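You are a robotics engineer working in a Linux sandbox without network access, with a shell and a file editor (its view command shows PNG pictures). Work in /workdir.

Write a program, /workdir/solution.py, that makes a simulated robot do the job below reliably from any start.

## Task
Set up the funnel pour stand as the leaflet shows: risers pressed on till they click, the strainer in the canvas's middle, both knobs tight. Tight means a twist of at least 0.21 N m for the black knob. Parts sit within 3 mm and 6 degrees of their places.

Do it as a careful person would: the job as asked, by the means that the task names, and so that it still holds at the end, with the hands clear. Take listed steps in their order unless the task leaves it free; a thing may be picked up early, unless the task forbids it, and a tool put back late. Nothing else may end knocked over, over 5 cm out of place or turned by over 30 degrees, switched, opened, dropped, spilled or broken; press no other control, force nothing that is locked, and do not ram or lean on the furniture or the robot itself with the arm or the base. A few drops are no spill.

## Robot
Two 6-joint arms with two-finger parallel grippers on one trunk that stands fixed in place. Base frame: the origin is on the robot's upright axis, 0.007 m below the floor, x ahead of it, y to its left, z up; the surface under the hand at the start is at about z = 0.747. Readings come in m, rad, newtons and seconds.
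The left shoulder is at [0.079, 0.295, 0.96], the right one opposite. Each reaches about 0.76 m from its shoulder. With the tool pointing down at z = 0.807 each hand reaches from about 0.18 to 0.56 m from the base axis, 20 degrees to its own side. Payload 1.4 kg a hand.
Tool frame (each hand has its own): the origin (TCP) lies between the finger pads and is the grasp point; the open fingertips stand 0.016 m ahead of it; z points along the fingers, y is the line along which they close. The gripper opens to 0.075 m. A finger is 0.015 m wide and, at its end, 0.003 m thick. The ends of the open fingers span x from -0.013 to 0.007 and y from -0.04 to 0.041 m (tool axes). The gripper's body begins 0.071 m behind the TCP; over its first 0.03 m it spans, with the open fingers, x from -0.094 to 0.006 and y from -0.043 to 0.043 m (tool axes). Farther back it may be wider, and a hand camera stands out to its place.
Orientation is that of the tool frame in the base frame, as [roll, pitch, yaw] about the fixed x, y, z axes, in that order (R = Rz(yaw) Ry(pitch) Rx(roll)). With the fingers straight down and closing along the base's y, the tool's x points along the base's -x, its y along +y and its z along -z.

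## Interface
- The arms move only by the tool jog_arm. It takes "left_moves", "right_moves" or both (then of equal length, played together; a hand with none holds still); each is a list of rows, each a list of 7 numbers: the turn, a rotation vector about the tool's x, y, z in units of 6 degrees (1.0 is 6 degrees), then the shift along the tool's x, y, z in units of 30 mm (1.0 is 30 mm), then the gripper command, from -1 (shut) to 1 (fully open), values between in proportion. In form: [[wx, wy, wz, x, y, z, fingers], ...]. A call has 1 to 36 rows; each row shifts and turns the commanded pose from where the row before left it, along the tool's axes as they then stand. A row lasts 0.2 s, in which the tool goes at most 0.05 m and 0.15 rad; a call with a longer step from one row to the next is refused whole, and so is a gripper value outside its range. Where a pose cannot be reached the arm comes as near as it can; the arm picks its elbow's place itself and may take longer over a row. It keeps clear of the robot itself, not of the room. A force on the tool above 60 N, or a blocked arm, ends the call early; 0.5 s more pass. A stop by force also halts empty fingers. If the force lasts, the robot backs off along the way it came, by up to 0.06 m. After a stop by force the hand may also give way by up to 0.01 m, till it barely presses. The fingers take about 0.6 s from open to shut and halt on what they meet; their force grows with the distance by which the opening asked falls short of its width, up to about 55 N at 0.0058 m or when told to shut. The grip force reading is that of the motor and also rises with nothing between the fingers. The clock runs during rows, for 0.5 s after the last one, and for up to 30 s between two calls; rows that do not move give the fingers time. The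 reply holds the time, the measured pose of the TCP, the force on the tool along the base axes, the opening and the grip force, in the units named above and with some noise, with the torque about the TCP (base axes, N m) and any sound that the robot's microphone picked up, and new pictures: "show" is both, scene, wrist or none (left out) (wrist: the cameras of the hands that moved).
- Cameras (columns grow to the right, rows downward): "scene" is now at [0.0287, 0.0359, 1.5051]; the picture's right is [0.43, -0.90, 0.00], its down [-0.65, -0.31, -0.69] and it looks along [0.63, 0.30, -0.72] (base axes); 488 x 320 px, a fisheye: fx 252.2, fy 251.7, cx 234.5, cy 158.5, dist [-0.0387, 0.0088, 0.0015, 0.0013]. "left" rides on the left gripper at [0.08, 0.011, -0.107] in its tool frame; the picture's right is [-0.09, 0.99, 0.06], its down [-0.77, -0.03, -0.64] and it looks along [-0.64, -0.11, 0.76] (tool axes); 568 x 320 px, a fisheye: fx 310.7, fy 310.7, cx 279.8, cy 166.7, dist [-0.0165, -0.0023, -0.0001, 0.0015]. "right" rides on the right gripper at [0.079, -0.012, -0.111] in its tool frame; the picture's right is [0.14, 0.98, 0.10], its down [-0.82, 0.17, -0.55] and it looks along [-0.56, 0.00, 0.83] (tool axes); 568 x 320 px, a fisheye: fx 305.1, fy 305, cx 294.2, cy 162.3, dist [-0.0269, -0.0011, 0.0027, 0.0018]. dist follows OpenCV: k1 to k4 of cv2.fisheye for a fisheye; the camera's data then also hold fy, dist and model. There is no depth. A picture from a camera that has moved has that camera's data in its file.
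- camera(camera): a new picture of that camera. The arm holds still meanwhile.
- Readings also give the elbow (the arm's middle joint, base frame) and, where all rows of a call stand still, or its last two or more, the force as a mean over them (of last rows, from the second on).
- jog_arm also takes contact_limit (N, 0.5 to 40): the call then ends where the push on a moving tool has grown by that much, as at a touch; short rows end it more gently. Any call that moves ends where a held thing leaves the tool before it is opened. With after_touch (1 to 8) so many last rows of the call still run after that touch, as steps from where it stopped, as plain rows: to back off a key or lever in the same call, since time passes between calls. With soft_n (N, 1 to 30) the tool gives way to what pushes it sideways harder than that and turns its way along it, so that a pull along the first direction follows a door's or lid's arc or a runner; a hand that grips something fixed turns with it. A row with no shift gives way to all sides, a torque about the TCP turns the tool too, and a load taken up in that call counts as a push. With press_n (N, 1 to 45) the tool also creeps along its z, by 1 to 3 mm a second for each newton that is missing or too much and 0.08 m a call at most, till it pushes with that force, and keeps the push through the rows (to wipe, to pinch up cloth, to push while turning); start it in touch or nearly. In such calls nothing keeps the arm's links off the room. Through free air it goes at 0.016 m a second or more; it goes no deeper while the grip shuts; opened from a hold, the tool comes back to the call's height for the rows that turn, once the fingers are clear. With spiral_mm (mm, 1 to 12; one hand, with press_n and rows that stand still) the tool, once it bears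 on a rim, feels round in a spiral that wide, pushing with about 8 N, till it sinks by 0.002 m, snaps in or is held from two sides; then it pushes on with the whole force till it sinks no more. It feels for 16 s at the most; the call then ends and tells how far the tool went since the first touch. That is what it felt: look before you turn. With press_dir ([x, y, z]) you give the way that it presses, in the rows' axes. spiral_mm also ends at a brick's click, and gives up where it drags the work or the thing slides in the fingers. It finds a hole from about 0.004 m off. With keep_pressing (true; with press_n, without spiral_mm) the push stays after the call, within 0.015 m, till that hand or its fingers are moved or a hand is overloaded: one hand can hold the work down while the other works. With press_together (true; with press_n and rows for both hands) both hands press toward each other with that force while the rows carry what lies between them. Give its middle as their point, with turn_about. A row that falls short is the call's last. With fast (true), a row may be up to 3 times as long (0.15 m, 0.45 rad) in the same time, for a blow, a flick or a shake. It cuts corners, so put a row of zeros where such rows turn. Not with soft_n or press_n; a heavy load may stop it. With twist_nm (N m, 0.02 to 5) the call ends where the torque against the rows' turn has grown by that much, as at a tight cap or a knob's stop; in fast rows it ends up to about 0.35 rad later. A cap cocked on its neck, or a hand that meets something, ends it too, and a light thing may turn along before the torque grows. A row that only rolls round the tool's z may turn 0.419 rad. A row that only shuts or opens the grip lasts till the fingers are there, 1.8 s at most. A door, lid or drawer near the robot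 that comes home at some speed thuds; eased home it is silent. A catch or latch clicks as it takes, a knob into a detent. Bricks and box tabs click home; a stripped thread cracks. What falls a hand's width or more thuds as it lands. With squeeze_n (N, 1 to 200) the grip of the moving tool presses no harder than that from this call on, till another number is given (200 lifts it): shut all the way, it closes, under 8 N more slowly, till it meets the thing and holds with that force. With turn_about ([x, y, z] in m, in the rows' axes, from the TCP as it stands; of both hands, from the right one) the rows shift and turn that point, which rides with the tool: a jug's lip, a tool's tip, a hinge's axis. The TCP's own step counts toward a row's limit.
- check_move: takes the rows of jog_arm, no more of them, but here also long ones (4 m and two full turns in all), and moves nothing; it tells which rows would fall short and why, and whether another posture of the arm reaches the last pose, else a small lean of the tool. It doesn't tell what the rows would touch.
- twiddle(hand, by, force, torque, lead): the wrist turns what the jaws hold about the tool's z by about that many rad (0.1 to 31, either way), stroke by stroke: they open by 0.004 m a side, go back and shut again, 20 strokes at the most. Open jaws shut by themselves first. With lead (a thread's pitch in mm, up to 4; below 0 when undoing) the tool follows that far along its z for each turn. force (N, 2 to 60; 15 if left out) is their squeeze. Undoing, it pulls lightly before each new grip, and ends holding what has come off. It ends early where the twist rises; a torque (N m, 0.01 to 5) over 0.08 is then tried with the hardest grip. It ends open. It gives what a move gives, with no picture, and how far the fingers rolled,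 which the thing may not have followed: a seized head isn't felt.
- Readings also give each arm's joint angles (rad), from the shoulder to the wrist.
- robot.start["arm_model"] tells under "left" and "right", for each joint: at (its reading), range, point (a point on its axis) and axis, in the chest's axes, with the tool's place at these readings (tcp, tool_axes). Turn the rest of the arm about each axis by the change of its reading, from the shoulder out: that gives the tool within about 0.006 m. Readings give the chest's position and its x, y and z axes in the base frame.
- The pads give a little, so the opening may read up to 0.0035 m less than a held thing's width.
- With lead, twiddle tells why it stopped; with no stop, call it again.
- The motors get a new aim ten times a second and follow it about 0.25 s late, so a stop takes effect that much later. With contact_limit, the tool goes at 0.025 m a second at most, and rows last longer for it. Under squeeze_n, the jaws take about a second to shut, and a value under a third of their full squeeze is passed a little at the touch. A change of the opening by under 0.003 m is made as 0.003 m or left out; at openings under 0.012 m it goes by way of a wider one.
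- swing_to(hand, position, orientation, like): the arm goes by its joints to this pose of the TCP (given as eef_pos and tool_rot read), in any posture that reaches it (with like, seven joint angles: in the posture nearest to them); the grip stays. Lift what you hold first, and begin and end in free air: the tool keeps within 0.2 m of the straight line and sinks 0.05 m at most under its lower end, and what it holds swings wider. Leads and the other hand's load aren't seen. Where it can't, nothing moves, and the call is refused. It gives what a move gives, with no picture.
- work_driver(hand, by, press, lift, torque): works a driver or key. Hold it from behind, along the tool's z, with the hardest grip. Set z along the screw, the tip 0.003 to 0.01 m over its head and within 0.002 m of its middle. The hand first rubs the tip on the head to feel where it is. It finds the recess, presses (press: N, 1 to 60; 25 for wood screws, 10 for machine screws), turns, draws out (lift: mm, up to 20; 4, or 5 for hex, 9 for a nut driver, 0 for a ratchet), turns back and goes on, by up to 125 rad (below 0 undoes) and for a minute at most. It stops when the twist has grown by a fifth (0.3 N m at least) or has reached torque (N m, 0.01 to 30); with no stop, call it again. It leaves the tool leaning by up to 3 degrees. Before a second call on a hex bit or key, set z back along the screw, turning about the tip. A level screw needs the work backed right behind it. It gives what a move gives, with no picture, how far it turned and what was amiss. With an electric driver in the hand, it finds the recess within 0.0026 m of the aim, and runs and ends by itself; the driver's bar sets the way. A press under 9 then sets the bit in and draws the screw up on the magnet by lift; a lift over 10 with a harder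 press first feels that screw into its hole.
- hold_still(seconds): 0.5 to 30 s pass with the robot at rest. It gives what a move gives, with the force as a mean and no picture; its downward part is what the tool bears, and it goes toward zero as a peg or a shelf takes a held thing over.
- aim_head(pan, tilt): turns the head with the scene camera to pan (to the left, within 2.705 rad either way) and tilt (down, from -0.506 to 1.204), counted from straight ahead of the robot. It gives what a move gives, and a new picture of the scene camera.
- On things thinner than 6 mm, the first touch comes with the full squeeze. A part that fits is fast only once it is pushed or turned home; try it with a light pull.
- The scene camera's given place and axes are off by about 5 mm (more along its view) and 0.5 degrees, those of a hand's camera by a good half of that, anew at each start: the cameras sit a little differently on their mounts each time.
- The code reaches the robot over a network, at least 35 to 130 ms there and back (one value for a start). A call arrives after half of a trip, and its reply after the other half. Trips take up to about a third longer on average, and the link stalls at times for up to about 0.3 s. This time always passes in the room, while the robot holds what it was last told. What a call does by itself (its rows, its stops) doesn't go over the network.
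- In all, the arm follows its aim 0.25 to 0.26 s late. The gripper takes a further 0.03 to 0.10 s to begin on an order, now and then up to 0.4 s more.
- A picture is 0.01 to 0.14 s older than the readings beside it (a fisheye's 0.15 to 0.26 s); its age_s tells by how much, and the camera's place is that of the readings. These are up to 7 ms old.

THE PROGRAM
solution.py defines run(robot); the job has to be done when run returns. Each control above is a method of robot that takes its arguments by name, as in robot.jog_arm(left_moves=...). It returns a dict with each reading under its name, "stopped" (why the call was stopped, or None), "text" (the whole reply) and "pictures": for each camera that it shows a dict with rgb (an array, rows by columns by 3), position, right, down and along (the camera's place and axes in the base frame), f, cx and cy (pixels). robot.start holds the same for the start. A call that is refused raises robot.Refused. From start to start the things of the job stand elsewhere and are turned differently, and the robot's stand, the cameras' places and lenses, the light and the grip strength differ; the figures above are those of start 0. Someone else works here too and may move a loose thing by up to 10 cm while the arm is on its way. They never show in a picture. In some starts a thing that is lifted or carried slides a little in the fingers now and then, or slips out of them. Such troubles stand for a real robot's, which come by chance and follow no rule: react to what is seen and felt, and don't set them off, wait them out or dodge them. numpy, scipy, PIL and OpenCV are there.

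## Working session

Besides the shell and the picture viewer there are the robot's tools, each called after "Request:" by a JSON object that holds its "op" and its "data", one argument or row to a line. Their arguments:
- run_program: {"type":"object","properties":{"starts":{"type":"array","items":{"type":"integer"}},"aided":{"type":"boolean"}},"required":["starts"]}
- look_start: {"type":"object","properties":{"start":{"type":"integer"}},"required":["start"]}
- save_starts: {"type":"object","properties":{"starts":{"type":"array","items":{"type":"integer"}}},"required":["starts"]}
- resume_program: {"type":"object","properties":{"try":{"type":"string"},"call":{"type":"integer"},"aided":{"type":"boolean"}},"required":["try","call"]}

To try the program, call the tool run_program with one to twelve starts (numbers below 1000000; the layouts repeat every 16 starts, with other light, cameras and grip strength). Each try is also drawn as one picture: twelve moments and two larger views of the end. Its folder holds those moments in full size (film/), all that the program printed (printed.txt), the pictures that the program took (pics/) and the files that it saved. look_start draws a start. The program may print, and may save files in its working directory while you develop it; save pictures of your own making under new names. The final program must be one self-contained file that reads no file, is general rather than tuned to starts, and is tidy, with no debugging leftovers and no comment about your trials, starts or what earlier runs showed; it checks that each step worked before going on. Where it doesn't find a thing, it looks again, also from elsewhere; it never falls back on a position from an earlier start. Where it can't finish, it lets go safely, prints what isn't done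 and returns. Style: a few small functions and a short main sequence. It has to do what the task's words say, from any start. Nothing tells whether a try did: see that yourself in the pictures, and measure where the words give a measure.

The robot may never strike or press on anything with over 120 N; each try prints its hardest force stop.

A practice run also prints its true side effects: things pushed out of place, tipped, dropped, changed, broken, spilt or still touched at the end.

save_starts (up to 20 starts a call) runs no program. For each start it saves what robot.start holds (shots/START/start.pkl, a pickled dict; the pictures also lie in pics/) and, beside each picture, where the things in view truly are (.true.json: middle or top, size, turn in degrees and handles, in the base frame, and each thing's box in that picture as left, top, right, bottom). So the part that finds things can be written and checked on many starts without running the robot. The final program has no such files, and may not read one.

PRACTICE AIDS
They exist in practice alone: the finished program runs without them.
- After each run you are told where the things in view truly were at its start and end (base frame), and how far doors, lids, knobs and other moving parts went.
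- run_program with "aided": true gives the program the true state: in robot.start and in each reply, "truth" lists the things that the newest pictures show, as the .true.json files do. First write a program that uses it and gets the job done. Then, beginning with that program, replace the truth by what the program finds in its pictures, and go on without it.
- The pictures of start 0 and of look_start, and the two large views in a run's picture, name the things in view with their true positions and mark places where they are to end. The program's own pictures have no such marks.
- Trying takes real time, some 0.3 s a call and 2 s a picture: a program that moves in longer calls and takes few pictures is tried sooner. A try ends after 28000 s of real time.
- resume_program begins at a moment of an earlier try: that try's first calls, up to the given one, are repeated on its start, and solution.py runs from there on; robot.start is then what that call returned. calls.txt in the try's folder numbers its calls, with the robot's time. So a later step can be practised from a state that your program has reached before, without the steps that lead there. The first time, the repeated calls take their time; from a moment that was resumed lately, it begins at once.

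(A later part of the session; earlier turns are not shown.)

```bash
cd /workdir && wc -l src/*.py dev/*.py dev/*.sh | tail -60 && cat src/a_geom.py src/b_view.py
```

```text
    73 src/f_plan.py
   126 src/g_hands.py
   150 src/h_steps.py
    10 dev/a5.py
     7 dev/a6.py
    11 dev/armdata2.py
    32 dev/armfit.py
    23 dev/armfit2.py
    29 dev/armfit3.py
    98 dev/base0.py
    20 dev/caldata.py
    27 dev/calfit.py
     8 dev/check.py
    13 dev/clear.py
    15 dev/crops.py
    14 dev/data.py
    14 dev/det.py
    16 dev/dl.py
    14 dev/e1.py
    22 dev/e10.py
    24 dev/e11.py
    15 dev/e12.py
    29 dev/e13.py
     7 dev/e14.py
    18 dev/e15.py
     4 dev/e16.py
    20 dev/e2.py
    42 dev/e3.py
    18 dev/e4.py
    16 dev/e5.py
    23 dev/e6.py
    27 dev/e7.py
    15 dev/e8.py
    13 dev/e9.py
    13 dev/ed.py
    48 dev/fitfinger.py
    24 dev/fitpan.py
    24 dev/fitpan2.py
    30 dev/fitparts.py
    68 dev/hook.py
    25 dev/hyst.py
    17 dev/leads.py
    16 dev/mont.py
    10 dev/moved.py
     9 dev/rd.py
    28 dev/reach.py
    16 dev/selfc.py
    24 dev/selfc2.py
    11 dev/show.py
    19 dev/sim.py
     1 dev/sim1.py
    22 dev/simbase.py
    22 dev/stud.py
     6 dev/tail.py
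    69 dev/vz.py
    22 dev/why.py
     3 dev/L.sh
    13 dev/build.sh
     2 dev/par.sh
  2510 total
import itertools

import cv2
import numpy as np
from scipy.ndimage import maximum_filter
from scipy.optimize import least_squares
from scipy.spatial import ConvexHull
from scipy.spatial.transform import Rotation

cv2.setNumThreads(1)
MM, DEG = 0.001, np.pi / 180
X, Y, Z = np.eye(3)
norm, inv = np.linalg.norm, np.linalg.inv


# ---------------------------------------------------------------- poses

def unit(v):
    return v / np.maximum(norm(v, axis=-1, keepdims=True), 1e-12)


def shift(*offset):
    T = np.eye(4)
    T[:3, 3] = np.ravel(offset)
    return T


def turn(rotvec):
    T = np.eye(4)
    T[:3, :3] = cv2.Rodrigues(np.asarray(rotvec, float))[0]
    return T


def spin(axis, angles):
    """Turns about one axis, for one angle or an array of them."""
    K = np.zeros((4, 4))
    K[:3, :3] = np.cross(np.eye(3), axis)
    angles = np.asarray(angles)[..., None, None]
    return np.eye(4) + np.sin(angles) * K + (1 - np.cos(angles)) * (K @ K)


def rotvec(T):
    R = T[:3, :3]
    if np.trace(R) > 2.9999:
        return np.array([R[2, 1] - R[1, 2], R[0, 2] - R[2, 0], R[1, 0] - R[0, 1]]) / 2
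    return cv2.Rodrigues(np.ascontiguousarray(R))[0].ravel()


def frame(x, y, z, origin=(0, 0, 0)):
    return np.vstack([np.column_stack([x, y, z, origin]), [0, 0, 0, 1]])


def apply(T, points):
    return points @ np.swapaxes(T[..., :3, :3], -1, -2) + (T[:3, 3] if T.ndim == 2 else T[..., None, :3, 3])


def nudged(T, step):
    """T shifted by step[:3] and turned about its own origin by step[3:], both in the outer axes."""
    out = turn(step[3:]) @ T
    out[:3, 3] = T[:3, 3] + step[:3]
    return out


def gap(A, B):
    """The step that nudges A onto B."""
    return np.concatenate([B[:3, 3] - A[:3, 3], rotvec(B[:3, :3] @ A[:3, :3].T)])


def nearest(poses, T):
    return poses[norm(poses - T, axis=(1, 2)).argmin()]


def angle(a, b):
    return np.arccos(np.clip(unit(a) @ unit(b), -1, 1))


# ---------------------------------------------------------------- shapes (given in mm)

def box(x, y, z):
    """Corners of a box; each argument is a (low, high) pair or a half width."""
    spans = [(-s, s) if np.isscalar(s) else s for s in (x, y, z)]
    return np.array(list(itertools.product(*spans)), float)


def ring(radius, z, x=0.0, y=0.0, sides=24):
    a = (np.arange(sides) + 0.5) * 2 * np.pi / sides
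    return np.column_stack([x + radius * np.cos(a), y + radius * np.sin(a), np.full(sides, z)])


def hole(radius, z, facing=Z, **where):
    rim = ring(radius, z, **where)
    return np.vstack([rim, rim[:1]]), facing


def lathe(*profile, **where):
    return np.vstack([ring(radius, z, **where) for radius, z in profile])


class Shape:
    """A union of convex pieces. Marks are lines (points, outward normal) on it, which count `bold` times; open shells hide nothing."""

    def __init__(self, pieces, marks=(), shells=(), step=4.0, bold=1):
        self.pieces, self.marks, self.planes, edges = pieces, marks, [], []
        for points in [*pieces, *shells]:
            hull = ConvexHull(points)
            self.planes.append(np.unique(hull.equations.round(4), axis=0) * [1, 1, 1, MM])
            normals = hull.equations[:, :3]
            for face, (corners, others) in enumerate(zip(hull.simplices, hull.neighbors)):
                for k, other in enumerate(others):
                    if other > face and normals[face] @ normals[other] < 0.99999:
                        a, b = points[np.delete(corners, k)]
                        edges.append((a, b, normals[face], normals[other], normals[face] @ normals[other] < 0.6))
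        del self.planes[len(pieces):]
        for line, normal in marks:
            edges += [(a, b, normal, normal, True) for a, b in zip(line, line[1:])]
        rows = []
        for a, b, first, second, sharp in edges:
            n = int(np.ceil(norm(b - a) / step - 0.01))
            rows += [[*(a + (b - a) * (i + 0.5) / n) * MM, *(b - a) / n * MM, *first, *second, sharp] for i in range(n)]
        self.points, self.tangents, self.first, self.second, sharp = np.hsplit(np.array(rows), [3, 6, 9, 12])
        self.sharp = sharp[:, 0] > 0
        self.tangents[(self.first == self.second).all(axis=1)] *= bold
        self.corners = np.vstack([*pieces, *shells, *(line for line, _ in marks)]) * MM
        self.centre = (self.corners.max(axis=0) + self.corners.min(axis=0)) / 2
        self.half = np.ptp(self.corners, axis=0) / 2
        self.radius = norm(self.corners - self.centre, axis=1).max()

    def distance(self, points):
        """Roughly how far each point lies outside."""
        return np.min([(points @ p[:, :3].T + p[:, 3]).max(axis=1) for p in self.planes], axis=0)

    def bottom(self, pose):
        return apply(pose, self.corners)[:, 2].min()

    def hides(self, points, eye, grow=-0.3 * MM):
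        hidden = np.zeros(len(points), bool)
        near = norm(np.cross(unit(points - eye), self.centre - eye), axis=1) < self.radius + 2 * MM
        for p in self.planes if near.any() else ():
            rate = (eye - points[near]) @ p[:, :3].T + 1e-12
            t = (grow - points[near] @ p[:, :3].T - p[:, 3]) / rate
            hidden[near] |= np.where(rate < 0, t, 0).max(axis=1, initial=0) < np.where(rate > 0, t, 1).min(axis=1, initial=1)
        return hidden

    def facing(self, eye):
        first, second = (((eye - self.points) * n).sum(axis=1) > 0 for n in (self.first, self.second))
        return np.flatnonzero((first != second) | (self.sharp & first))

    def outline(self, eye):
        """Indices of the edge samples that show from a place."""
        index = self.facing(eye)
        return index[~self.hides(self.points[index], eye)]




def joined(parts):
    """One shape made of several (shape, pose)."""
    pieces = [apply(pose, piece * MM) / MM for shape, pose in parts for piece in shape.pieces]
    return Shape(pieces, [(apply(pose, line * MM) / MM, pose[:3, :3] @ normal) for shape, pose in parts for line, normal in shape.marks])
# ---------------------------------------------------------------- pictures

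RESTING = [0.01, 0.01, 0.004, 0.012, 0.012, 0.2]  # how far a thing on the table may differ from a guess
OPPONENT = np.array([[0.33, 0.33, 0.33], [1.0, -1.0, 0.0], [0.4, 0.4, -0.8]], np.float32)


def gradients(rgb):
    smooth, level = cv2.GaussianBlur(rgb, (0, 0), 0.8), cv2.GaussianBlur(rgb, (0, 0), 5) + 20
    return [cv2.transform(cv2.Sobel(smooth, -1, a, 1 - a, scale=0.125) / level, OPPONENT) for a in (1, 0)]


def edginess(gx, gy, nx, ny):
    """From 0 to 1: how clearly the gradients show an edge across a normal."""
    across, along = (np.sqrt(np.einsum("ijk,ijk->ij", g, g)) for g in (gx * nx + gy * ny, gx * ny - gy * nx))
    strength = np.maximum(across - 0.7 * along, 0)
    return strength / (strength + 0.03)


def tint(rgb):
    """Redness, yellowness and brightness, as logarithms."""
    r, g, b = np.moveaxis(np.log(rgb + 12), -1, 0)
    return np.stack([r - g, (r + g) / 2 - b, np.max([r, g, b], axis=0)], axis=-1)


class View:
    """One picture, with its lens, the camera's pose and the things (shape, pose) that may block it."""

    def __init__(self, picture):
        self.rgb = np.ascontiguousarray(picture["rgb"][..., :3], np.float32)
        self.size = np.array(self.rgb.shape[1::-1])
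        self.focal = np.array([picture["f"], picture.get("fy", picture["f"])])
        self.centre = np.array([picture["cx"], picture["cy"]])
        self.lens = np.r_[np.asarray(picture["dist"])[::-1], 1.0]
        self.pose = frame(picture["right"], picture["down"], picture["along"], picture["position"])
        self.blockers, self.others = [], []
        self.gradients = gradients(self.rgb)

    def pixels(self, local):
        r = np.maximum(np.hypot(local[..., 0], local[..., 1]), 1e-9)
        theta = np.minimum(np.arctan2(r, local[..., 2]), 1.5)
        return local[..., :2] * (theta * np.polyval(self.lens, theta ** 2) / r)[..., None] * self.focal + self.centre

    def project(self, points):
        return self.pixels(apply(inv(self.pose), points))

    def rays(self, pixels):
        flat = (np.asarray(pixels, float) - self.centre) / self.focal
        theta = bent = norm(flat, axis=-1, keepdims=True)
        for _ in range(5):
            theta = bent / np.polyval(self.lens, theta ** 2)
        return np.concatenate([unit(flat) * np.sin(theta), np.cos(theta)], axis=-1) @ self.pose[:3, :3].T

    def on_level(self, pixels, z):
        rays = self.rays(pixels)
        return self.pose[:3, 3] + rays * (z - self.pose[2, 3]) / np.minimum(rays[..., 2:], -1e-3)

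    def sample(self, image, pixels):
        grid = np.asarray(pixels, np.float32)
        out = cv2.remap(image, grid.reshape(len(grid), -1, 2), None, cv2.INTER_LINEAR, borderMode=cv2.BORDER_REPLICATE)
        return out.reshape(grid.shape[:-1] + image.shape[2:])

    def shows(self, points):
        uv = self.project(points)
        clear = ((uv > 3) & (uv < self.size - 4)).all(axis=1) & (norm((uv - self.centre) / self.focal, axis=1) < 0.98)
        for shape, pose in self.blockers + self.others:
            back = inv(pose)
            clear[clear] = ~shape.hides(apply(back, points[clear]), apply(back, self.pose[:3, 3]), 1.0 * MM)
        return clear

    def outline(self, shape, pose):
        """The shape's visible edge samples: own points, pixels, normals in the picture and lengths."""
        index = shape.outline(apply(inv(pose), self.pose[:3, 3]))
        index = index[self.shows(apply(pose, shape.points[index]))]
        points, half = shape.points[index], shape.tangents[index] / 2
        a, uv, b = self.project(apply(pose, np.array([points - half, points, points + half])))
        return points, uv, unit(b - a) @ [[0, 1], [-1, 0]], np.minimum(norm(b - a, axis=1), 6)

    def edginess(self, pixels, normals):
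        """Edginess across each sample's normal, at pixels given as samples by places."""
        return edginess(*(self.sample(g, pixels) for g in self.gradients), *normals.T.astype(np.float32)[..., None, None])


class Edges:
    """The edges that a picture offers near a shape's outline, and how a pose agrees with them."""

    def __init__(self, view, shape, pose, reach):
        self.view = view
        self.points, self.uv, self.normals, self.length = view.outline(shape, pose)
        steps = np.arange(-reach - 1, reach + 2)
        e = np.zeros((0, len(steps)))
        if len(self.uv):
            e = view.edginess(self.uv[:, None] + self.normals[:, None] * steps[:, None], self.normals)
        before, here, after = e[:, :-2], e[:, 1:-1], e[:, 2:]
        self.strength = np.where((here >= before) & (here > after), np.maximum(here - 0.12, 0), 0)
        self.offsets = steps[1:-1] + np.clip((after - before) / (4 * here - 2 * before - 2 * after + 1e-6), -0.5, 0.5)

    def travel(self, local_pose):
        return ((self.view.pixels(apply(local_pose, self.points)) - self.uv) * self.normals).sum(axis=1)

    def match(self, travel, width):
        """For each sample: how far off its likeliest edge lies (pixels), and that edge's weight."""
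        miss = self.offsets - travel[:, None]
        weight = self.strength * np.exp(-0.5 * (miss / width) ** 2)
        rows, best = np.arange(len(miss)), weight.argmax(axis=1)
        return miss[rows, best], weight[rows, best]


def fit(views, shape, pose, slack, prior=None, widths=(5, 2.5, 1.3)):
    """Fits a shape's edges to pictures. slack is the prior pose's uncertainty (three shifts, three turns).

    Returns the pose, a score from 0 to 1 and the information matrix that the pictures gave."""
    prior = pose if prior is None else prior
    stiffness = np.diag(1 / np.square(slack))
    for width in widths:
        found = [Edges(view, shape, pose, int(2 * width + 2)) for view in views]
        for _ in range(4):
            info, pull, score, total = np.zeros((6, 6)), np.zeros(6), 0.0, 10.0
            trials = [pose] + [nudged(pose, 1e-5 * e) for e in np.eye(6)]
            for edges in found:
                back = inv(edges.view.pose)
                travel = np.array([edges.travel(back @ T) for T in trials])
                slope = (travel[1:] - travel[0]) / 1e-5
                miss, weight = edges.match(travel[0], width)
                weighted = slope * weight * edges.length / (6 * width ** 2)
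                info, pull = info + weighted @ slope.T, pull + weighted @ miss
                score, total = score + weight @ edges.length, total + edges.length.sum()
            pose = nudged(pose, np.linalg.solve(info + stiffness, pull + stiffness @ gap(pose, prior)))
    return pose, score / total, info


def slide(view, shape, pose, reach, count=1):
    """The best shifts of the shape's outline over the picture, as turns about the camera."""
    _, uv, normals, length = view.outline(shape, pose)
    if len(uv) < 8:
        return [np.eye(4)]
    keep = slice(None, None, 1 + len(uv) // 200)
    uv, normals, length = uv[keep], normals[keep], length[keep]
    eye, rays = view.pose[:3, 3], view.rays(uv)
    middle = unit(rays.mean(axis=0))
    first = unit(np.cross(middle, view.pose[:3, 0]))
    axes = np.array([first, np.cross(middle, first)]) / view.focal[0]
    flow = np.stack([view.project(eye + rays + np.cross(axis, rays)) - uv for axis in axes], axis=1)
    steps = np.arange(-(reach // 2), reach // 2 + 1) * 2.0
    grid = np.stack(np.meshgrid(steps, steps), axis=-1).reshape(-1, 2)
    score = (length @ view.edginess(uv[:, None] + grid @ flow, normals)).reshape(len(steps), -1).astype(np.float32)
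    peaks = np.where(score >= cv2.dilate(score, np.ones((5, 5))), score, 0).ravel()
    return [shift(eye) @ turn(grid[i] @ axes) @ shift(-eye) for i in np.argsort(-peaks)[:count]]




def likeness(view, points, colour, table):
    """From 0 to 1: how much the picture at these points has a colour (low and high tints) and not the table's."""
    seen = tint(view.sample(view.rgb, view.project(points)))
    relative = seen - table[2] * Z
    alike = np.exp(-0.5 * (((relative - relative.clip(*colour)) / [0.08, 0.1, 0.15]) ** 2).sum(axis=-1))
    if colour is not WOOD:
        alike *= 1 - np.exp(-0.5 * (((seen - table) / [0.08, 0.1, 0.4]) ** 2).sum(axis=-1))
    return np.where(view.shows(points.reshape(-1, 3)).reshape(alike.shape), alike, 0.1).astype(np.float32)


def sweep(view, thing, poses, span, table):
    """Slides the thing's outline at each pose over a top view of the table. Returns the best matches as (score, pose)."""
    shape, eye = thing.kind.shape, view.pose[:3, 3]
    middle = np.r_[poses[0][:2, 3], apply(poses[0], shape.points)[:, 2].mean()]
    cell = max(0.8 * norm(middle - eye) / view.focal[0], min(shape.radius / 22, 0.004))
    (nx, ny), rim = (np.array(span) / cell).astype(int), int(1.8 * shape.radius / cell)
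    plane = middle + np.moveaxis(np.mgrid[-nx - rim:nx + rim + 1, -ny - rim:ny + rim + 1, 0:1][..., 0], 0, -1) * cell
    shown = view.shows(plane.reshape(-1, 3)).reshape(plane.shape[:2])
    gy, gx = gradients(view.sample(cv2.GaussianBlur(view.rgb, (0, 0), 0.4 * cell * view.focal[0] / norm(middle - eye)), view.project(plane)))
    edges = [np.where(shown, edginess(gx, gy, *np.float32([np.sin(a), -np.cos(a)])), 0.2) for a in np.arange(12) * np.pi / 12]
    alike, scores = likeness(view, plane, thing.colour, table), []
    for pose in poses:
        index = shape.outline(apply(inv(pose), eye))
        ends = apply(pose, shape.points[index] + np.multiply.outer([-0.5, 0.5], shape.tangents[index])) - eye
        a, b = (ends * (middle[2] - eye[2]) / ends[..., 2:] + eye - middle)[..., :2] / cell
        length = np.cumsum(norm(b - a, axis=1))
        even = np.searchsorted(length, np.linspace(0, length[-1], 64))
        places, ways = ((a + b)[even] / 2).clip(-rim, rim), np.round(np.arctan2(*(b - a)[even].T[::-1]) * 12 / np.pi).astype(int) % 12
        inside = 0.55 * places[::4] + 0.45 * places.mean(axis=0)
        outline = sum(edges[k][i:i + 2 * nx + 1, j:j + 2 * ny + 1] for k, (i, j) in zip(ways, places.round().astype(int) + rim))
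        colour = sum(alike[i:i + 2 * nx + 1, j:j + 2 * ny + 1] for i, j in inside.round().astype(int) + rim)
        scores.append(outline * np.sqrt(colour))
    scores = np.array(scores)
    peaks = np.argwhere(scores >= np.maximum(maximum_filter(scores, 7, mode="wrap"), 0.7 * scores.max()))
    peaks = peaks[np.argsort(-scores[tuple(peaks.T)])[:5]]
    return [(scores[k, i, j], shift((i - nx) * cell, (j - ny) * cell, 0) @ poses[k]) for k, i, j in peaks]


def search(view, thing, centre, span):
    """The likeliest resting pose of a thing within span (x, y) of a point on the table, and its score."""
    kind, best = thing.kind, (0.0, None)
    around = centre + np.mgrid[-1:1:15j, -1:1:15j, 0:1].reshape(3, -1).T * (np.r_[span, 0] + kind.shape.radius)
    around = around[view.shows(around)]
    if len(around) < 10:
        return best
    table = np.median(tint(view.sample(view.rgb, view.project(around))), axis=0)
    matches = []
    for rest in kind.rests:
        yaws = np.arange(0, 360 // kind.sides if abs(rest[2, 2]) > 0.99 else 360, 7.5 if kind.shape.radius < 0.1 else 3) * DEG
        odds = 1.0 if rest is kind.rests[0] else 0.88
        matches += [(odds * score, odds, pose) for score, pose in sweep(view, thing, shift(centre) @ spin(Z, yaws) @ rest, span, table)]
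    for _, odds, start in sorted(matches, key=lambda match: -match[0])[:7]:
        pose, score, _ = fit([view], kind.shape, start, RESTING, widths=(3, 2, 1.3))
        inside = apply(pose, 0.55 * kind.shape.points + 0.45 * kind.shape.points.mean(axis=0))
        best = max(best, (odds * score * np.sqrt(likeness(view, inside, thing.colour, table).mean()), pose), key=lambda found: found[0])
    return best


def stud_first(view, thing, pose):
    """Turns a post's pose end for end where the picture shows its stud at the other end."""
    def evidence(pose):
        stud = apply(pose, np.outer([0.133, 0.136, 0.139], Z))
        sight, before = unit(view.pose[:3, 3] - stud[1]), 0 if thing.pose is None else 0.04 * thing.pose[:3, 2] @ pose[:3, 2]
        if not (view.shows(stud).all() and -0.55 < sight @ pose[:3, 2] < 0.85):
            return before
        across = np.outer([-0.008, 0, 0.008], unit(np.cross(sight, pose[:3, 2])))
        left, middle, right = tint(view.sample(view.rgb, view.project(stud + across[:, None]))).mean(axis=1) * [2, 1.5, 1]
        return before + min(norm(middle - left), norm(middle - right)) - 0.22

    return max(pose, pose @ shift(POST_LENGTH * MM * Z) @ spin(X, np.pi), key=evidence) if thing.kind is POST else pose


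def track(view, shape, pose, slack, reach, spread=(0, 0, 0, 0, 0, 0)):
    """Fits a shape that lies within reach pixels of a pose, or of poses spread around it. Returns pose and score."""
    starts = [nudged(pose, np.array(step)) for step in itertools.product(*({-s, 0, s} for s in spread))]
    fits = [fit([view], shape, move @ start, slack, start)[:2]
            for start in starts for move in [np.eye(4), *slide(view, shape, start, reach, 2)]]
    return max(fits, key=lambda found: found[1])
```

```bash
cd /workdir && cat src/c_models.py
```

```text
# ---------------------------------------------------------------- the robot's shape and joints

FINGER_OUTLINE = np.array([(6.0, 23.1, -63), (8.2, 22.3, -52.7), (7.6, 6.35, -12.9), (7.4, 1.8, 13.4),
                           (5.5, 0.05, 16.85), (-7.15, -0.45, 13.3), (-41.7, 1.2, -27.4)])
FINGER_TIP = np.array([(7, 0, 16), (7, 2, 16), (-7, 0, 15), (-7, 2, 15), (7, 2, -65), (7, 14, -65), (-74, 2, -65)])
FINGER_ROOT = np.array([(7.5, 1, -12), (7.5, 6, -12), (8, 23, -53), (8, 23, -70), (8, 3, -70), (-40, 3, -70)])
FINGERS = {side: Shape([piece * [1, side, 1] for piece in (FINGER_TIP, FINGER_ROOT)]) for side in (1, -1)}
SLIDE = Shape([box((-94, -18), 58, (-90, -60)), box((-20, 8), (-60, 0), (-80, -61))])
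LINKS = [Shape([box((-100, -20), 40, (-30, 270))], step=1000), Shape([box((-80, 36), 38, (-36, 110))], step=1000),
         Shape([box((-80, -8), 36, (-200, -80)), box((0, 100), 30, (-136, -95))], step=1000)]

# Balls (x, y, z, radius) that fill the moving parts, for keeping clear of things.
FINGER_BALLS = MM * np.array([(5, 1, 14, 2), (-5, 1, 13, 2), (3.5, 1, 4, 3.5), (-11, 1, 4, 3.5), (2, 2, -8, 5),
                              (-10, 2, -8, 5), (-20, 2, -8, 5), (0, 5, -22, 7), (-16, 4, -22, 6), (-31, 3, -22, 6),
                              (-2, 8, -38, 10), (-24, 7, -38, 9), (-44, 4, -38, 8), (-4, 12, -56, 12),
                              (-30, 11, -56, 11), (-58, 9, -56, 10), (-84, 6, -66, 10)])
HAND_BALLS = MM * np.array([(x, y, -80, 15) for x in (-79, -44, -9) for y in (-31, 0, 31)]
                           + [(x, y, -70, 10) for x in (-84, -56, -28, -2) for y in (-49, 49)]
                           + [(-44, 0, z, 31) for z in (-110, -140, -170)]
                           + [(20, 0, -105, 14), (50, 0, -110, 14), (84, -12, -118, 16), (84, 12, -118, 16)])
WRIST_BALLS = MM * np.array([(0, 0, 0, 36), (-20, 0, 40, 34), (-45, 0, 74, 34)])
FOREARM_BALLS = MM * np.array([(-60, 0, z, 33) for z in (60, 110, 160, 205)])
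TRUNK = Shape([box(172, 430, (700, 856))] + [lathe((85, 850), (85, 990), x=60, y=y, sides=12) for y in (-300, 300)], step=1000)

JOINT_LOW = np.array([-2.583, -1.535, 0.3, -1.535, 0.035, -2.059])
JOINT_HIGH = np.array([3.019, 2.059, 3.054, 1.535, 3.106, 2.059])
UPRIGHT, DOWN = np.eye(4), turn(np.pi * Y)


def hand_blockers(tool, width):
    return [(SLIDE, tool)] + [(FINGERS[side], tool @ shift(side * width / 2 * Y)) for side in FINGERS]


def finger_outline(width):
    return Shape([], [((FINGER_OUTLINE + width / MM / 2 * Y) * [1, side, 1], X) for side in (1, -1)], step=2)


def links(side, q):
    """The poses of forearm, wrist and tool at joint angles q, for the right (side 1) or left (-1) arm."""
    q = np.moveaxis(q, -1, 0)
    shoulder = shift(0.06, -0.3 * side, 0.96) @ spin(Z, side * q[0]) @ shift(0.02 * X) @ spin(Y, q[1])
    forearm = shoulder @ shift(0.264 * Z) @ spin(Y, q[2])
    wrist = forearm @ shift(-0.06, 0, 0.245) @ spin(Y, q[3])
    roll = wrist @ shift(0.074 * Z) @ spin(X, side * (q[4] - np.pi / 2)) @ spin(Z, side * q[5])
    return forearm, wrist, roll @ shift(0.044, 0, 0.1663)


def joint_angles(side, tool):
    """The inverse of links. A pose out of reach gives an elbow angle below its limit."""
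    R = tool[..., :3, :3]
    x, y, z = np.moveaxis(tool[..., :3, 3] - R @ [0.044, 0, 0.1663] - [0.06, -0.3 * side, 0.96], -1, 0)
    heading = np.arctan2(y, x)
    R = spin(Z, -heading)[..., :3, :3] @ R
    pitch = np.arctan2(R[..., 0, 2], R[..., 2, 2]) % (2 * np.pi)
    yaw, roll = -np.arcsin(R[..., 1, 2].clip(-1, 1)), np.arctan2(R[..., 1, 0], R[..., 1, 1])
    out, up = np.hypot(x, y) - 0.02 - 0.074 * np.sin(pitch), z - 0.074 * np.cos(pitch)
    upper, fore = 0.264, np.hypot(0.06, 0.245)
    bend = np.arccos(((out ** 2 + up ** 2 - upper ** 2 - fore ** 2) / (2 * upper * fore)).clip(-1, 1))
    shoulder = np.arctan2(out, up) - np.arctan2(fore * np.sin(bend), upper + fore * np.cos(bend))
    elbow = bend + np.arctan2(0.06, 0.245)
    return np.stack([side * heading, shoulder, elbow, pitch - shoulder - elbow, np.pi / 2 + side * yaw, side * roll], -1)


def strain(q):
    """A cost that grows as joints near their limits."""
    room = np.minimum(q - JOINT_LOW, JOINT_HIGH - q)
    return np.where(room.min(axis=-1) > 0.05, 40 * (np.maximum(0.25 - room, 0) ** 2).sum(axis=-1), np.inf)


# ---------------------------------------------------------------- the kit

def grips(points, tilts, depth, leans=(0,)):
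    """Tool poses in a part's frame that close along its y on a point, depth ahead of the TCP."""
    return np.array([shift(np.array(point) * MM) @ spin(X, lean * DEG) @ spin(Y, tilt * DEG) @ DOWN @ shift(-depth * MM * Z)
                     for point in points for lean in leans for tilt in tilts])


def lying(tilt, height, middle):
    """A resting pose: the part's axis tilted, with the point at `middle` along it at `height`."""
    return shift(height * MM * Z) @ spin(Y, tilt * DEG) @ shift(-middle * MM * Z)


class Kind:
    """What is known of a sort of thing. `sides` counts its equal turns about its own z."""

    def __init__(self, shape, sides, rests=(UPRIGHT,), grips=None, squeeze=200):
        self.shape, self.sides, self.grips, self.squeeze = shape, sides, grips, squeeze
        self.spare, self.weight = 0.016, 0.0
        self.play = np.array([2 * MM, 0.7 * MM, 2 * MM, 0.015, 0.06, 0.015])
        self.spins = self.turns = spin(Z, np.arange(sides) * 2 * np.pi / sides)
        self.rests, self.steady, self.drops = rests, rests[:1], self.spins
        self.body = self.detail = shape

    def width(self, grips):
        return np.ptp(apply(inv(grips), self.shape.corners)[..., 1], axis=-1)


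ROUND = 24
PAN_FLOOR, POST_LENGTH, SPAN, PEG = 8.5, 126.0, 125.0, 42.0
PAN_FITTINGS = ([box((s * SPAN - 17, s * SPAN + 17), 17, (PAN_FLOOR, 34)) for s in (-1, 1)]
                + [lathe((4.05, PAN_FLOOR), (4.05, 18.2), x=a * PEG, y=b * PEG, sides=12) for a in (-1, 1) for b in (-1, 1)]
                + [box(60, (-95.4, -90.3), (11.6, 20))])
SOCKET_MOUTHS = [hole(14.55, 34, x=s * SPAN, sides=4) for s in (-1, 1)]
PAN_RIM = np.vstack([lathe((10, 0), (12, 17), (11, 19), x=a * 142.3, y=b * 82.8, sides=16) for a in (-1, 1) for b in (-1, 1)])
PAN_DETAIL = Shape(PAN_FITTINGS, SOCKET_MOUTHS, step=3)
PAN_BODY = Shape([*PAN_FITTINGS, box(155, 95, (0, PAN_FLOOR))]
                 + [box(*span, (0, 20)) * [s, s, 1] for s in (-1, 1) for span in ((155, (89, 95)), ((149, 155), 95))])
PAN = Kind(Shape(PAN_FITTINGS, SOCKET_MOUTHS, [PAN_RIM], step=8), 1)
STAND = Kind(Shape([box(100, 30, (0, 4)), box(100, 22, (4, 36))], [hole(10, 36, x=x) for x in (-70, 0, 70)], step=8, bold=2), 2)
LEAFLET = Kind(Shape([np.array([(x, y, z) for y in (-210, 210) for x, z in ((-67, 0), (67, 265), (67, 0))], float)], step=12), 1)
REST = Kind(Shape([box(45, 45, (0, 50))], step=6), 4)
TRESTLE = Kind(Shape([box(84, 6, (0, 14))] + [box((x - 6, x + 6), 30, (0, 14)) for x in (-90, 90)], step=8), 2)

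RISER = Kind(Shape([lathe((15, 0), (15, 30)), lathe((6.7, 30), (6.7, 36.5), (3.8, 39))], [hole(4.5, 0, -Z)]), ROUND,
             [lying(90, 15, 19.5), UPRIGHT], np.concatenate([grips([(0, 0, 18)], np.arange(-135, 136, 7.5), 7),
                                                   shift(19.5 * MM * Z) @ spin(X, [-np.pi / 2, np.pi / 2]) @ shift(-8 * MM * Z)]))
KNOB = Kind(Shape([lathe((17.2, 4), (17.2, 16), sides=8), lathe((9, 0), (9, 4))], [hole(4.3, 16), hole(4.3, 0, -Z)]), 8,
            [UPRIGHT], grips([(0, 0, 11.5)], np.arange(-67.5, 46, 7.5), 9.5), 25)
STRAINER = Kind(Shape([lathe((18.6, 0), (25.8, 24.5))]), ROUND,
                [UPRIGHT], grips([(0, 0, 24)], np.arange(-60, 46, 7.5), 5), 7)
FUNNEL = Kind(Shape([lathe((3.8, 0), (8.9, 16), (8.9, 25)), lathe((12.4, 25), (12.4, 27), (23, 51), (23, 66))]), ROUND,
              [UPRIGHT, lying(71, 14.3, 33), lying(180, 33, 33)], grips([(0, 0, 58)], np.arange(-120, 121, 7.5), 4), 12)
POST = Kind(Shape([box(9.6, 9.6, (0, POST_LENGTH)), lathe((3.7, POST_LENGTH), (3.7, 140), (2.6, 142), sides=12)], step=6), 4,
            [lying(90, 10, 71)], grips([(0, 0, 65), (0, 0, 90), (0, 0, 112)], np.arange(-130, 131, 5), 10.5))
BRIDGE = Kind(Shape([box(145, 17.8, (0, 10))], [hole(4.5, 10, x=x) for x in (-SPAN, SPAN)]
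                    + [hole(9.6, 10, x=x) for x in (-56, 0, 56)], step=8, bold=3), 2,
              [shift(14 * MM * Z)], grips([(x, 0, 6) for x in (-28, 0, 28, 62)], np.arange(-45, 46, 15), 11, (0, -15, 15)))
CANVAS_EDGE = [shift(x * MM, y * MM, 8.5 * MM) @ spin(Z, heading * DEG) @ spin(Y, np.pi / 2) @ spin(Z, roll * DEG)
               for x, y in ((-65, -12), (-65, 0), (-65, 12)) for heading in range(-30, 31, 15) for roll in (-90, 90)]
CANVAS = Kind(Shape([box(75, 75, (0, 17))], step=8), 4, [shift(36 * MM * Z)], np.array(CANVAS_EDGE), 30)
CANVAS.spins = np.array([side @ shift(-0.075, 0, -0.005) @ spin(Y, dip * DEG) @ shift(0.075, 0, 0.029)
                         for side in CANVAS.spins for dip in (15, 20, 25, 30)])
CANVAS.spare = 0.06
RISER.drops = np.array([side @ shift(abs(tilt) * 0.25 * MM * Z) @ spin(Y, tilt * DEG)
                        for side in RISER.spins for tilt in (0, -15, 15, -22.5, 22.5)])
PAN.body, PAN.detail = PAN_BODY, PAN_DETAIL
POST.weight, BRIDGE.weight, CANVAS.weight = 1.2, 0.6, 0.6
POST.play *= [0.4, 0.5, 0.4, 0.5, 0.1, 0.5]
RISER.steady, FUNNEL.steady, BRIDGE.steady, CANVAS.steady = RISER.rests, FUNNEL.rests[1:2], [], []

# Colours: the lowest and highest redness, yellowness and brightness against the table.
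WHITE, BLACK = ((-0.1, -0.1, -0.5), (0.16, 0.24, 2)), ((-0.1, -0.15, -3), (0.16, 0.2, -0.5))
YELLOW, WOOD = ((0.05, 1.0, -0.6), (0.4, 4, 2)), ((0.1, 0.2, -1.0), (0.6, 1.4, 0.5))
PINK, PURPLE = ((0.45, -0.2, -0.5), (1.1, 0.3, 1)), ((0.6, -1.2, -3), (2.0, -0.15, -0.2))
TEAL = (-2.5, -1.2, -3), (-0.5, -0.1, 0.2)
KIT = [("leaflet", LEAFLET, WHITE), ("drip pan", PAN, WHITE), ("canvas", CANVAS, WHITE), ("bridge", BRIDGE, WOOD),
       ("funnel stand", STAND, WOOD), ("strainer", STRAINER, PINK), ("purple funnel", FUNNEL, PURPLE),
       ("teal funnel", FUNNEL, TEAL), *[("riser", RISER, YELLOW)] * 4, *[("post", POST, WHITE)] * 2,
       ("white funnel", FUNNEL, WHITE), *[("knob", KNOB, BLACK)] * 2]
```

```bash
cd /workdir && cat src/d_arm.py
```

```text
# ---------------------------------------------------------------- the arms

OPEN = 0.075
FRICTION = np.array([6.5, 6, 7, 9, 11, 11]) / 1000  # rad by which a joint's command leads before it moves
LOAD_FRICTION, DROOP = np.array([(0, 46, 32, 60, 60, 0), (0, 10, 27, 0, 0, 0)]) / 1000  # the same, per metre of gravity's lever
PLAY = np.array([3.5, 1.8, 0.6, 1.6, 2.2, 2]) / 1000  # rad by which a motor leads its link
STIFFNESS = np.array([80, 80, 80, 10, 10, 10])  # N m per rad of lead
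RAISE = np.array([0, -0.1, 0, 0.1, 0, 0])
OUTLOOKS = np.array([spin(Z, heading * DEG) @ spin(X, lean * DEG) @ spin(Y, tilt * DEG) @ DOWN
                     for heading in range(0, 360, 15) for tilt in range(-30, 46, 15) for lean in range(-60, 61, 20)])


class Trouble(Exception):
    """A step didn't work; the part's job starts over from a fresh look."""


class Arm:
    """One arm. Joint angles q are as its motors read them; tool poses are where the tool truly is."""

    def __init__(self, robot, name, bench):
        self.robot, self.name, self.bench = robot, name, bench
        self.side = 1 if name == "right" else -1
        self.error, self.aim = np.zeros(9), np.zeros(6)
        self.note(robot.start)
        self.aim, self.opening, self.held, self.hold = self.motors, OPEN, None, None
        self.parked = joint_angles(self.side, shift(0.16, -0.54 * self.side, 1.0) @ spin(Z, -1.1 * self.side) @ DOWN)
        self.mount = self.given_mount = inv(self.reading) @ View(robot.start["pictures"][name]).pose

    def note(self, reply):
        self.reply, self.width = reply, reply[self.name + "_gripper_width"]
        roll, pitch, yaw = reply[self.name + "_tool_rot"]
        self.reading = shift(reply[self.name + "_eef_pos"]) @ spin(Z, yaw) @ spin(Y, pitch) @ spin(X, roll)
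        self.motors = joint_angles(self.side, self.reading)
        self.q = self.motors - PLAY * np.tanh(2 * (self.aim - self.motors) / (FRICTION + LOAD_FRICTION * abs(self.levers(self.motors)[:, 2])))

    def frames(self, q):
        return [shift(self.error[6:]) @ link for link in links(self.side, q + self.error[:6])]

    def joints(self, tool):
        return joint_angles(self.side, shift(-self.error[6:]) @ tool) - self.error[:6]

    @property
    def tool(self):
        return self.frames(self.q)[2]

    def levers(self, q, point=(-0.044, 0, -0.12)):
        """How a point in the tool's frame (by default the hand's middle) moves with each joint."""
        places = links(self.side, q + 1e-5 * np.eye(7, 6))[2] @ np.r_[point, 1]
        return (places[:6, :3] - places[6, :3]) / 1e-5

    def drag(self, q):
        """The leads that the joints need against friction and against gravity."""
        lever = self.levers(q)[:, 2]
        load = self.held.kind.weight * self.levers(q, apply(self.hold, self.held.kind.shape.centre))[:, 2] if self.held else 0
        return FRICTION + LOAD_FRICTION * abs(lever), DROOP * lever + load / STIFFNESS

    def room(self, q, opening, reach, ignore=None, load=np.zeros((0, 4))):
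        """The clearance, up to reach, and the radius of each of the arm's balls at joint angles q."""
        forearm, wrist, tool = self.frames(q)
        half = np.multiply.outer(opening, shift(Y / 2) - np.eye(4))
        groups = ((tool, HAND_BALLS), (tool + tool @ half, FINGER_BALLS), (tool - tool @ half, FINGER_BALLS * [1, -1, 1, 1]),
                  (wrist, WRIST_BALLS), (forearm, FOREARM_BALLS), (tool, load))
        centres = np.concatenate([apply(pose, balls[:, :3]) for pose, balls in groups], axis=1)
        radii = np.concatenate([balls[:, 3] for _, balls in groups])
        return np.minimum(self.bench.distance(centres, radii + reach, ignore), centres[..., 2] - self.bench.table) - radii, radii

    def effort(self, tools, opening, ignore=None):
        """A cost for each tool pose; infinite where it is out of reach or in something's way."""
        q = self.joints(tools)
        cost = strain(q)
        fine = np.isfinite(cost)
        if fine.any():
            room, radii = self.room(q[fine], np.broadcast_to(opening, cost.shape)[fine], 0.02, ignore)
            tight = np.maximum(1 - room / np.minimum(2 * MM + 1.2 * radii, 0.02), 0)
            cost[fine] += np.where(tight.max(axis=1) < 0.96, 4 * tight.max(axis=1) ** 3 + 0.5 * (tight ** 2).sum(axis=1), np.inf)
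        return cost

    def jog(self, aims, **options):
        """Sends the commanded pose through these joint angles, one row each."""
        poses = links(self.side, np.array([self.aim, *aims]))[2]
        rows = [np.r_[rotvec(step) / (6 * DEG), step[:3, 3] / 0.03, 2 * self.opening / OPEN - 1].tolist()
                for step in inv(poses[:-1]) @ poses[1:]]
        self.aim = aims[-1]
        for first in range(0, len(rows), 36):
            self.note(self.robot.jog_arm(**{self.name + "_moves": rows[first:first + 36]}, show="none", **options))
            if self.reply["stopped"]:
                why = self.reply["stopped"]
                self.relax()
                raise Trouble(why)
        if "out of reach" in self.reply["text"]:
            self.relax()
        return self.reply

    def relax(self):
        """Puts the commanded pose where the tool is."""
        self.aim = self.motors
        self.note(self.robot.swing_to(hand=self.name, position=self.reading[:3, 3].tolist(), like=np.insert(self.q, 2, 0).tolist(),
                                      orientation=Rotation.from_matrix(self.reading[:3, :3]).as_euler("xyz").tolist()))

    def follow(self, path, pace=0.035, **options):
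        """Moves through joint angles, at pace metres a row, with each joint's command leading by its friction and load."""
        aims, here = [self.aim], self.q
        friction, sag = self.drag(here)
        lead = (self.aim - here - sag).clip(-friction - 0.03, friction + 0.03) / friction
        for goal in path:
            sense = np.sign(goal - here) * (abs(goal - here) > 0.0012)
            lead += sense * np.maximum(1 - sense * lead, 0) * np.where(sense * lead > 0.5, 0.4, 1)
            for q in np.linspace(here, goal, 2 + int(abs(goal - here).max() / 0.05)):
                friction, sag = self.drag(q)
                aims.append(q + lead * friction + sag)
            here = goal
        aims = np.array(aims)
        poses = links(self.side, aims)[2]
        steps = np.array([gap(a, b) for a, b in zip(poses, poses[1:])])
        along = np.r_[0, np.cumsum(np.maximum(norm(steps[:, :3], axis=1) / pace, norm(steps[:, 3:], axis=1) / min(0.13, 10 * pace)) + 1e-9)]
        marks = along[-1] - np.r_[np.arange(1.0, along[-1])[::-1], 0.4, 0.1, 0, 0]
        return self.jog(np.column_stack([np.interp(marks, along, joint) for joint in aims.T]), **options)

    def move(self, tool, pace=0.02, **options):
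        """Moves the tool in a straight line."""
        step = gap(self.tool, tool)
        parts = np.linspace(0, 1, 2 + int(norm(step[:3]) / 0.03 + norm(step[3:]) / 0.2))[1:]
        return self.follow([self.joints(nudged(self.tool, step * part)) for part in parts], pace, **options)

    def travel(self, goal):
        """Goes to joint angles by a low way that keeps well clear of everything."""
        load = np.zeros((0, 4))
        if self.held:
            points = self.held.kind.shape.points
            load = np.insert(apply(self.hold, points[::1 + len(points) // 60]), 3, 2 * MM, axis=1)
        least, best = np.inf, None
        for up, down in sorted(itertools.product((0, 1, 2, 3, 5, 7), repeat=2), key=sum):
            if 0.02 * (up + down) < least:
                vias = [(q + k * RAISE).clip(JOINT_LOW + 0.04, JOINT_HIGH - 0.04) for q, k in ((self.q, up), (goal, down)) if k]
                path = [self.q, *vias, goal]
                q = np.vstack([np.linspace(a, b, 2 + int(abs(b - a).max() / 0.03))[1:] for a, b in zip(path, path[1:])])
                room = self.room(q, max(self.width, self.opening), 0.05, self.held, load)[0].min(axis=1)
                cost = 0.02 * (up + down) + np.exp(-room[:-1] / 0.007).sum()
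                least, best = min((least, best), (cost, path[1:]), key=lambda way: way[0])
                ROOM[id(best)] = ROOM.get(id(best), (up, down, room.min()))
        if least > 1.5: log("TIGHT", least, ROOM[id(best)])
        ROOM.clear()
        self.follow(best)

    def touch(self, tool, below):
        """Lowers the tool toward a pose, and so far below it, till it bears on something. Returns its height over the pose."""
        heights = [np.inf, np.inf, self.tool[2, 3] - tool[2, 3]]
        while heights[-1] > -below and heights[-3] - heights[-1] > 1.2 * MM:
            self.move(shift((heights[-1] - 3 * MM) * Z) @ tool)
            heights.append(self.tool[2, 3] - tool[2, 3])
        return heights[-1]

    def push(self, base, force):
        """Pushes the held part with a force, from joint angles base."""
        aim = base + self.levers(base, self.hold[:3, 3]) @ force / STIFFNESS
        return self.jog([*np.linspace(self.aim, aim, 2 + int(abs(aim - self.aim).max() / 0.03))[1:], aim])

    def grip(self, opening, squeeze=200):
        self.opening = min(opening, OPEN)
        self.jog([self.aim], squeeze_n=squeeze)

    def look(self):
        """A picture from the hand's camera; it also tells how a held part sits in the fingers."""
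        view = View(self.robot.camera(camera=self.name)["pictures"][self.name])
        if self.held and self.held.kind is not CANVAS:
            kind, view.pose, view.blockers = self.held.kind, self.mount, hand_blockers(np.eye(4), self.width)
            hold, score = track(view, kind.shape, self.hold, kind.play, 20)
            if score < 0.5:
                slid, better = track(view, kind.shape, self.hold, kind.play, 20, (0, 0, 0.007, 0, 0.15, 0))
                hold = slid if better > score + 0.08 else hold
            log("hold", score, gap(self.hold, hold) * 1000)
            self.hold, self.held.pose = hold, self.tool @ hold
        view.pose, view.blockers = self.tool @ self.mount, hand_blockers(self.tool, self.width)
        return view

    def outlooks(self, point, distance):
        """Joint angles from which the camera sees a point beyond the fingertips, with a cost for each."""
        sight = unit(0.03 * Z - self.mount[:3, 3])
        tools = np.concatenate([shift(point) @ OUTLOOKS @ shift(-self.mount[:3, 3] - far * distance * sight) for far in (1, 1.3, 1.7)])
        q = self.joints(tools)
        cost = np.repeat([0, 0.8, 2], len(OUTLOOKS)) + 4 * (1 + tools[:, 2, :3] @ sight) + 0.15 * abs(q - self.q).max(axis=1)
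        best = np.argsort(cost + strain(q))[:300]
        cost = cost[best] + self.effort(shift(-0.02 * Z) @ tools[best], OPEN) / 2 + strain(q[best]) / 2
        order = np.argsort(cost)[:np.isfinite(cost).sum()]
        return q[best][order], cost[order]
```

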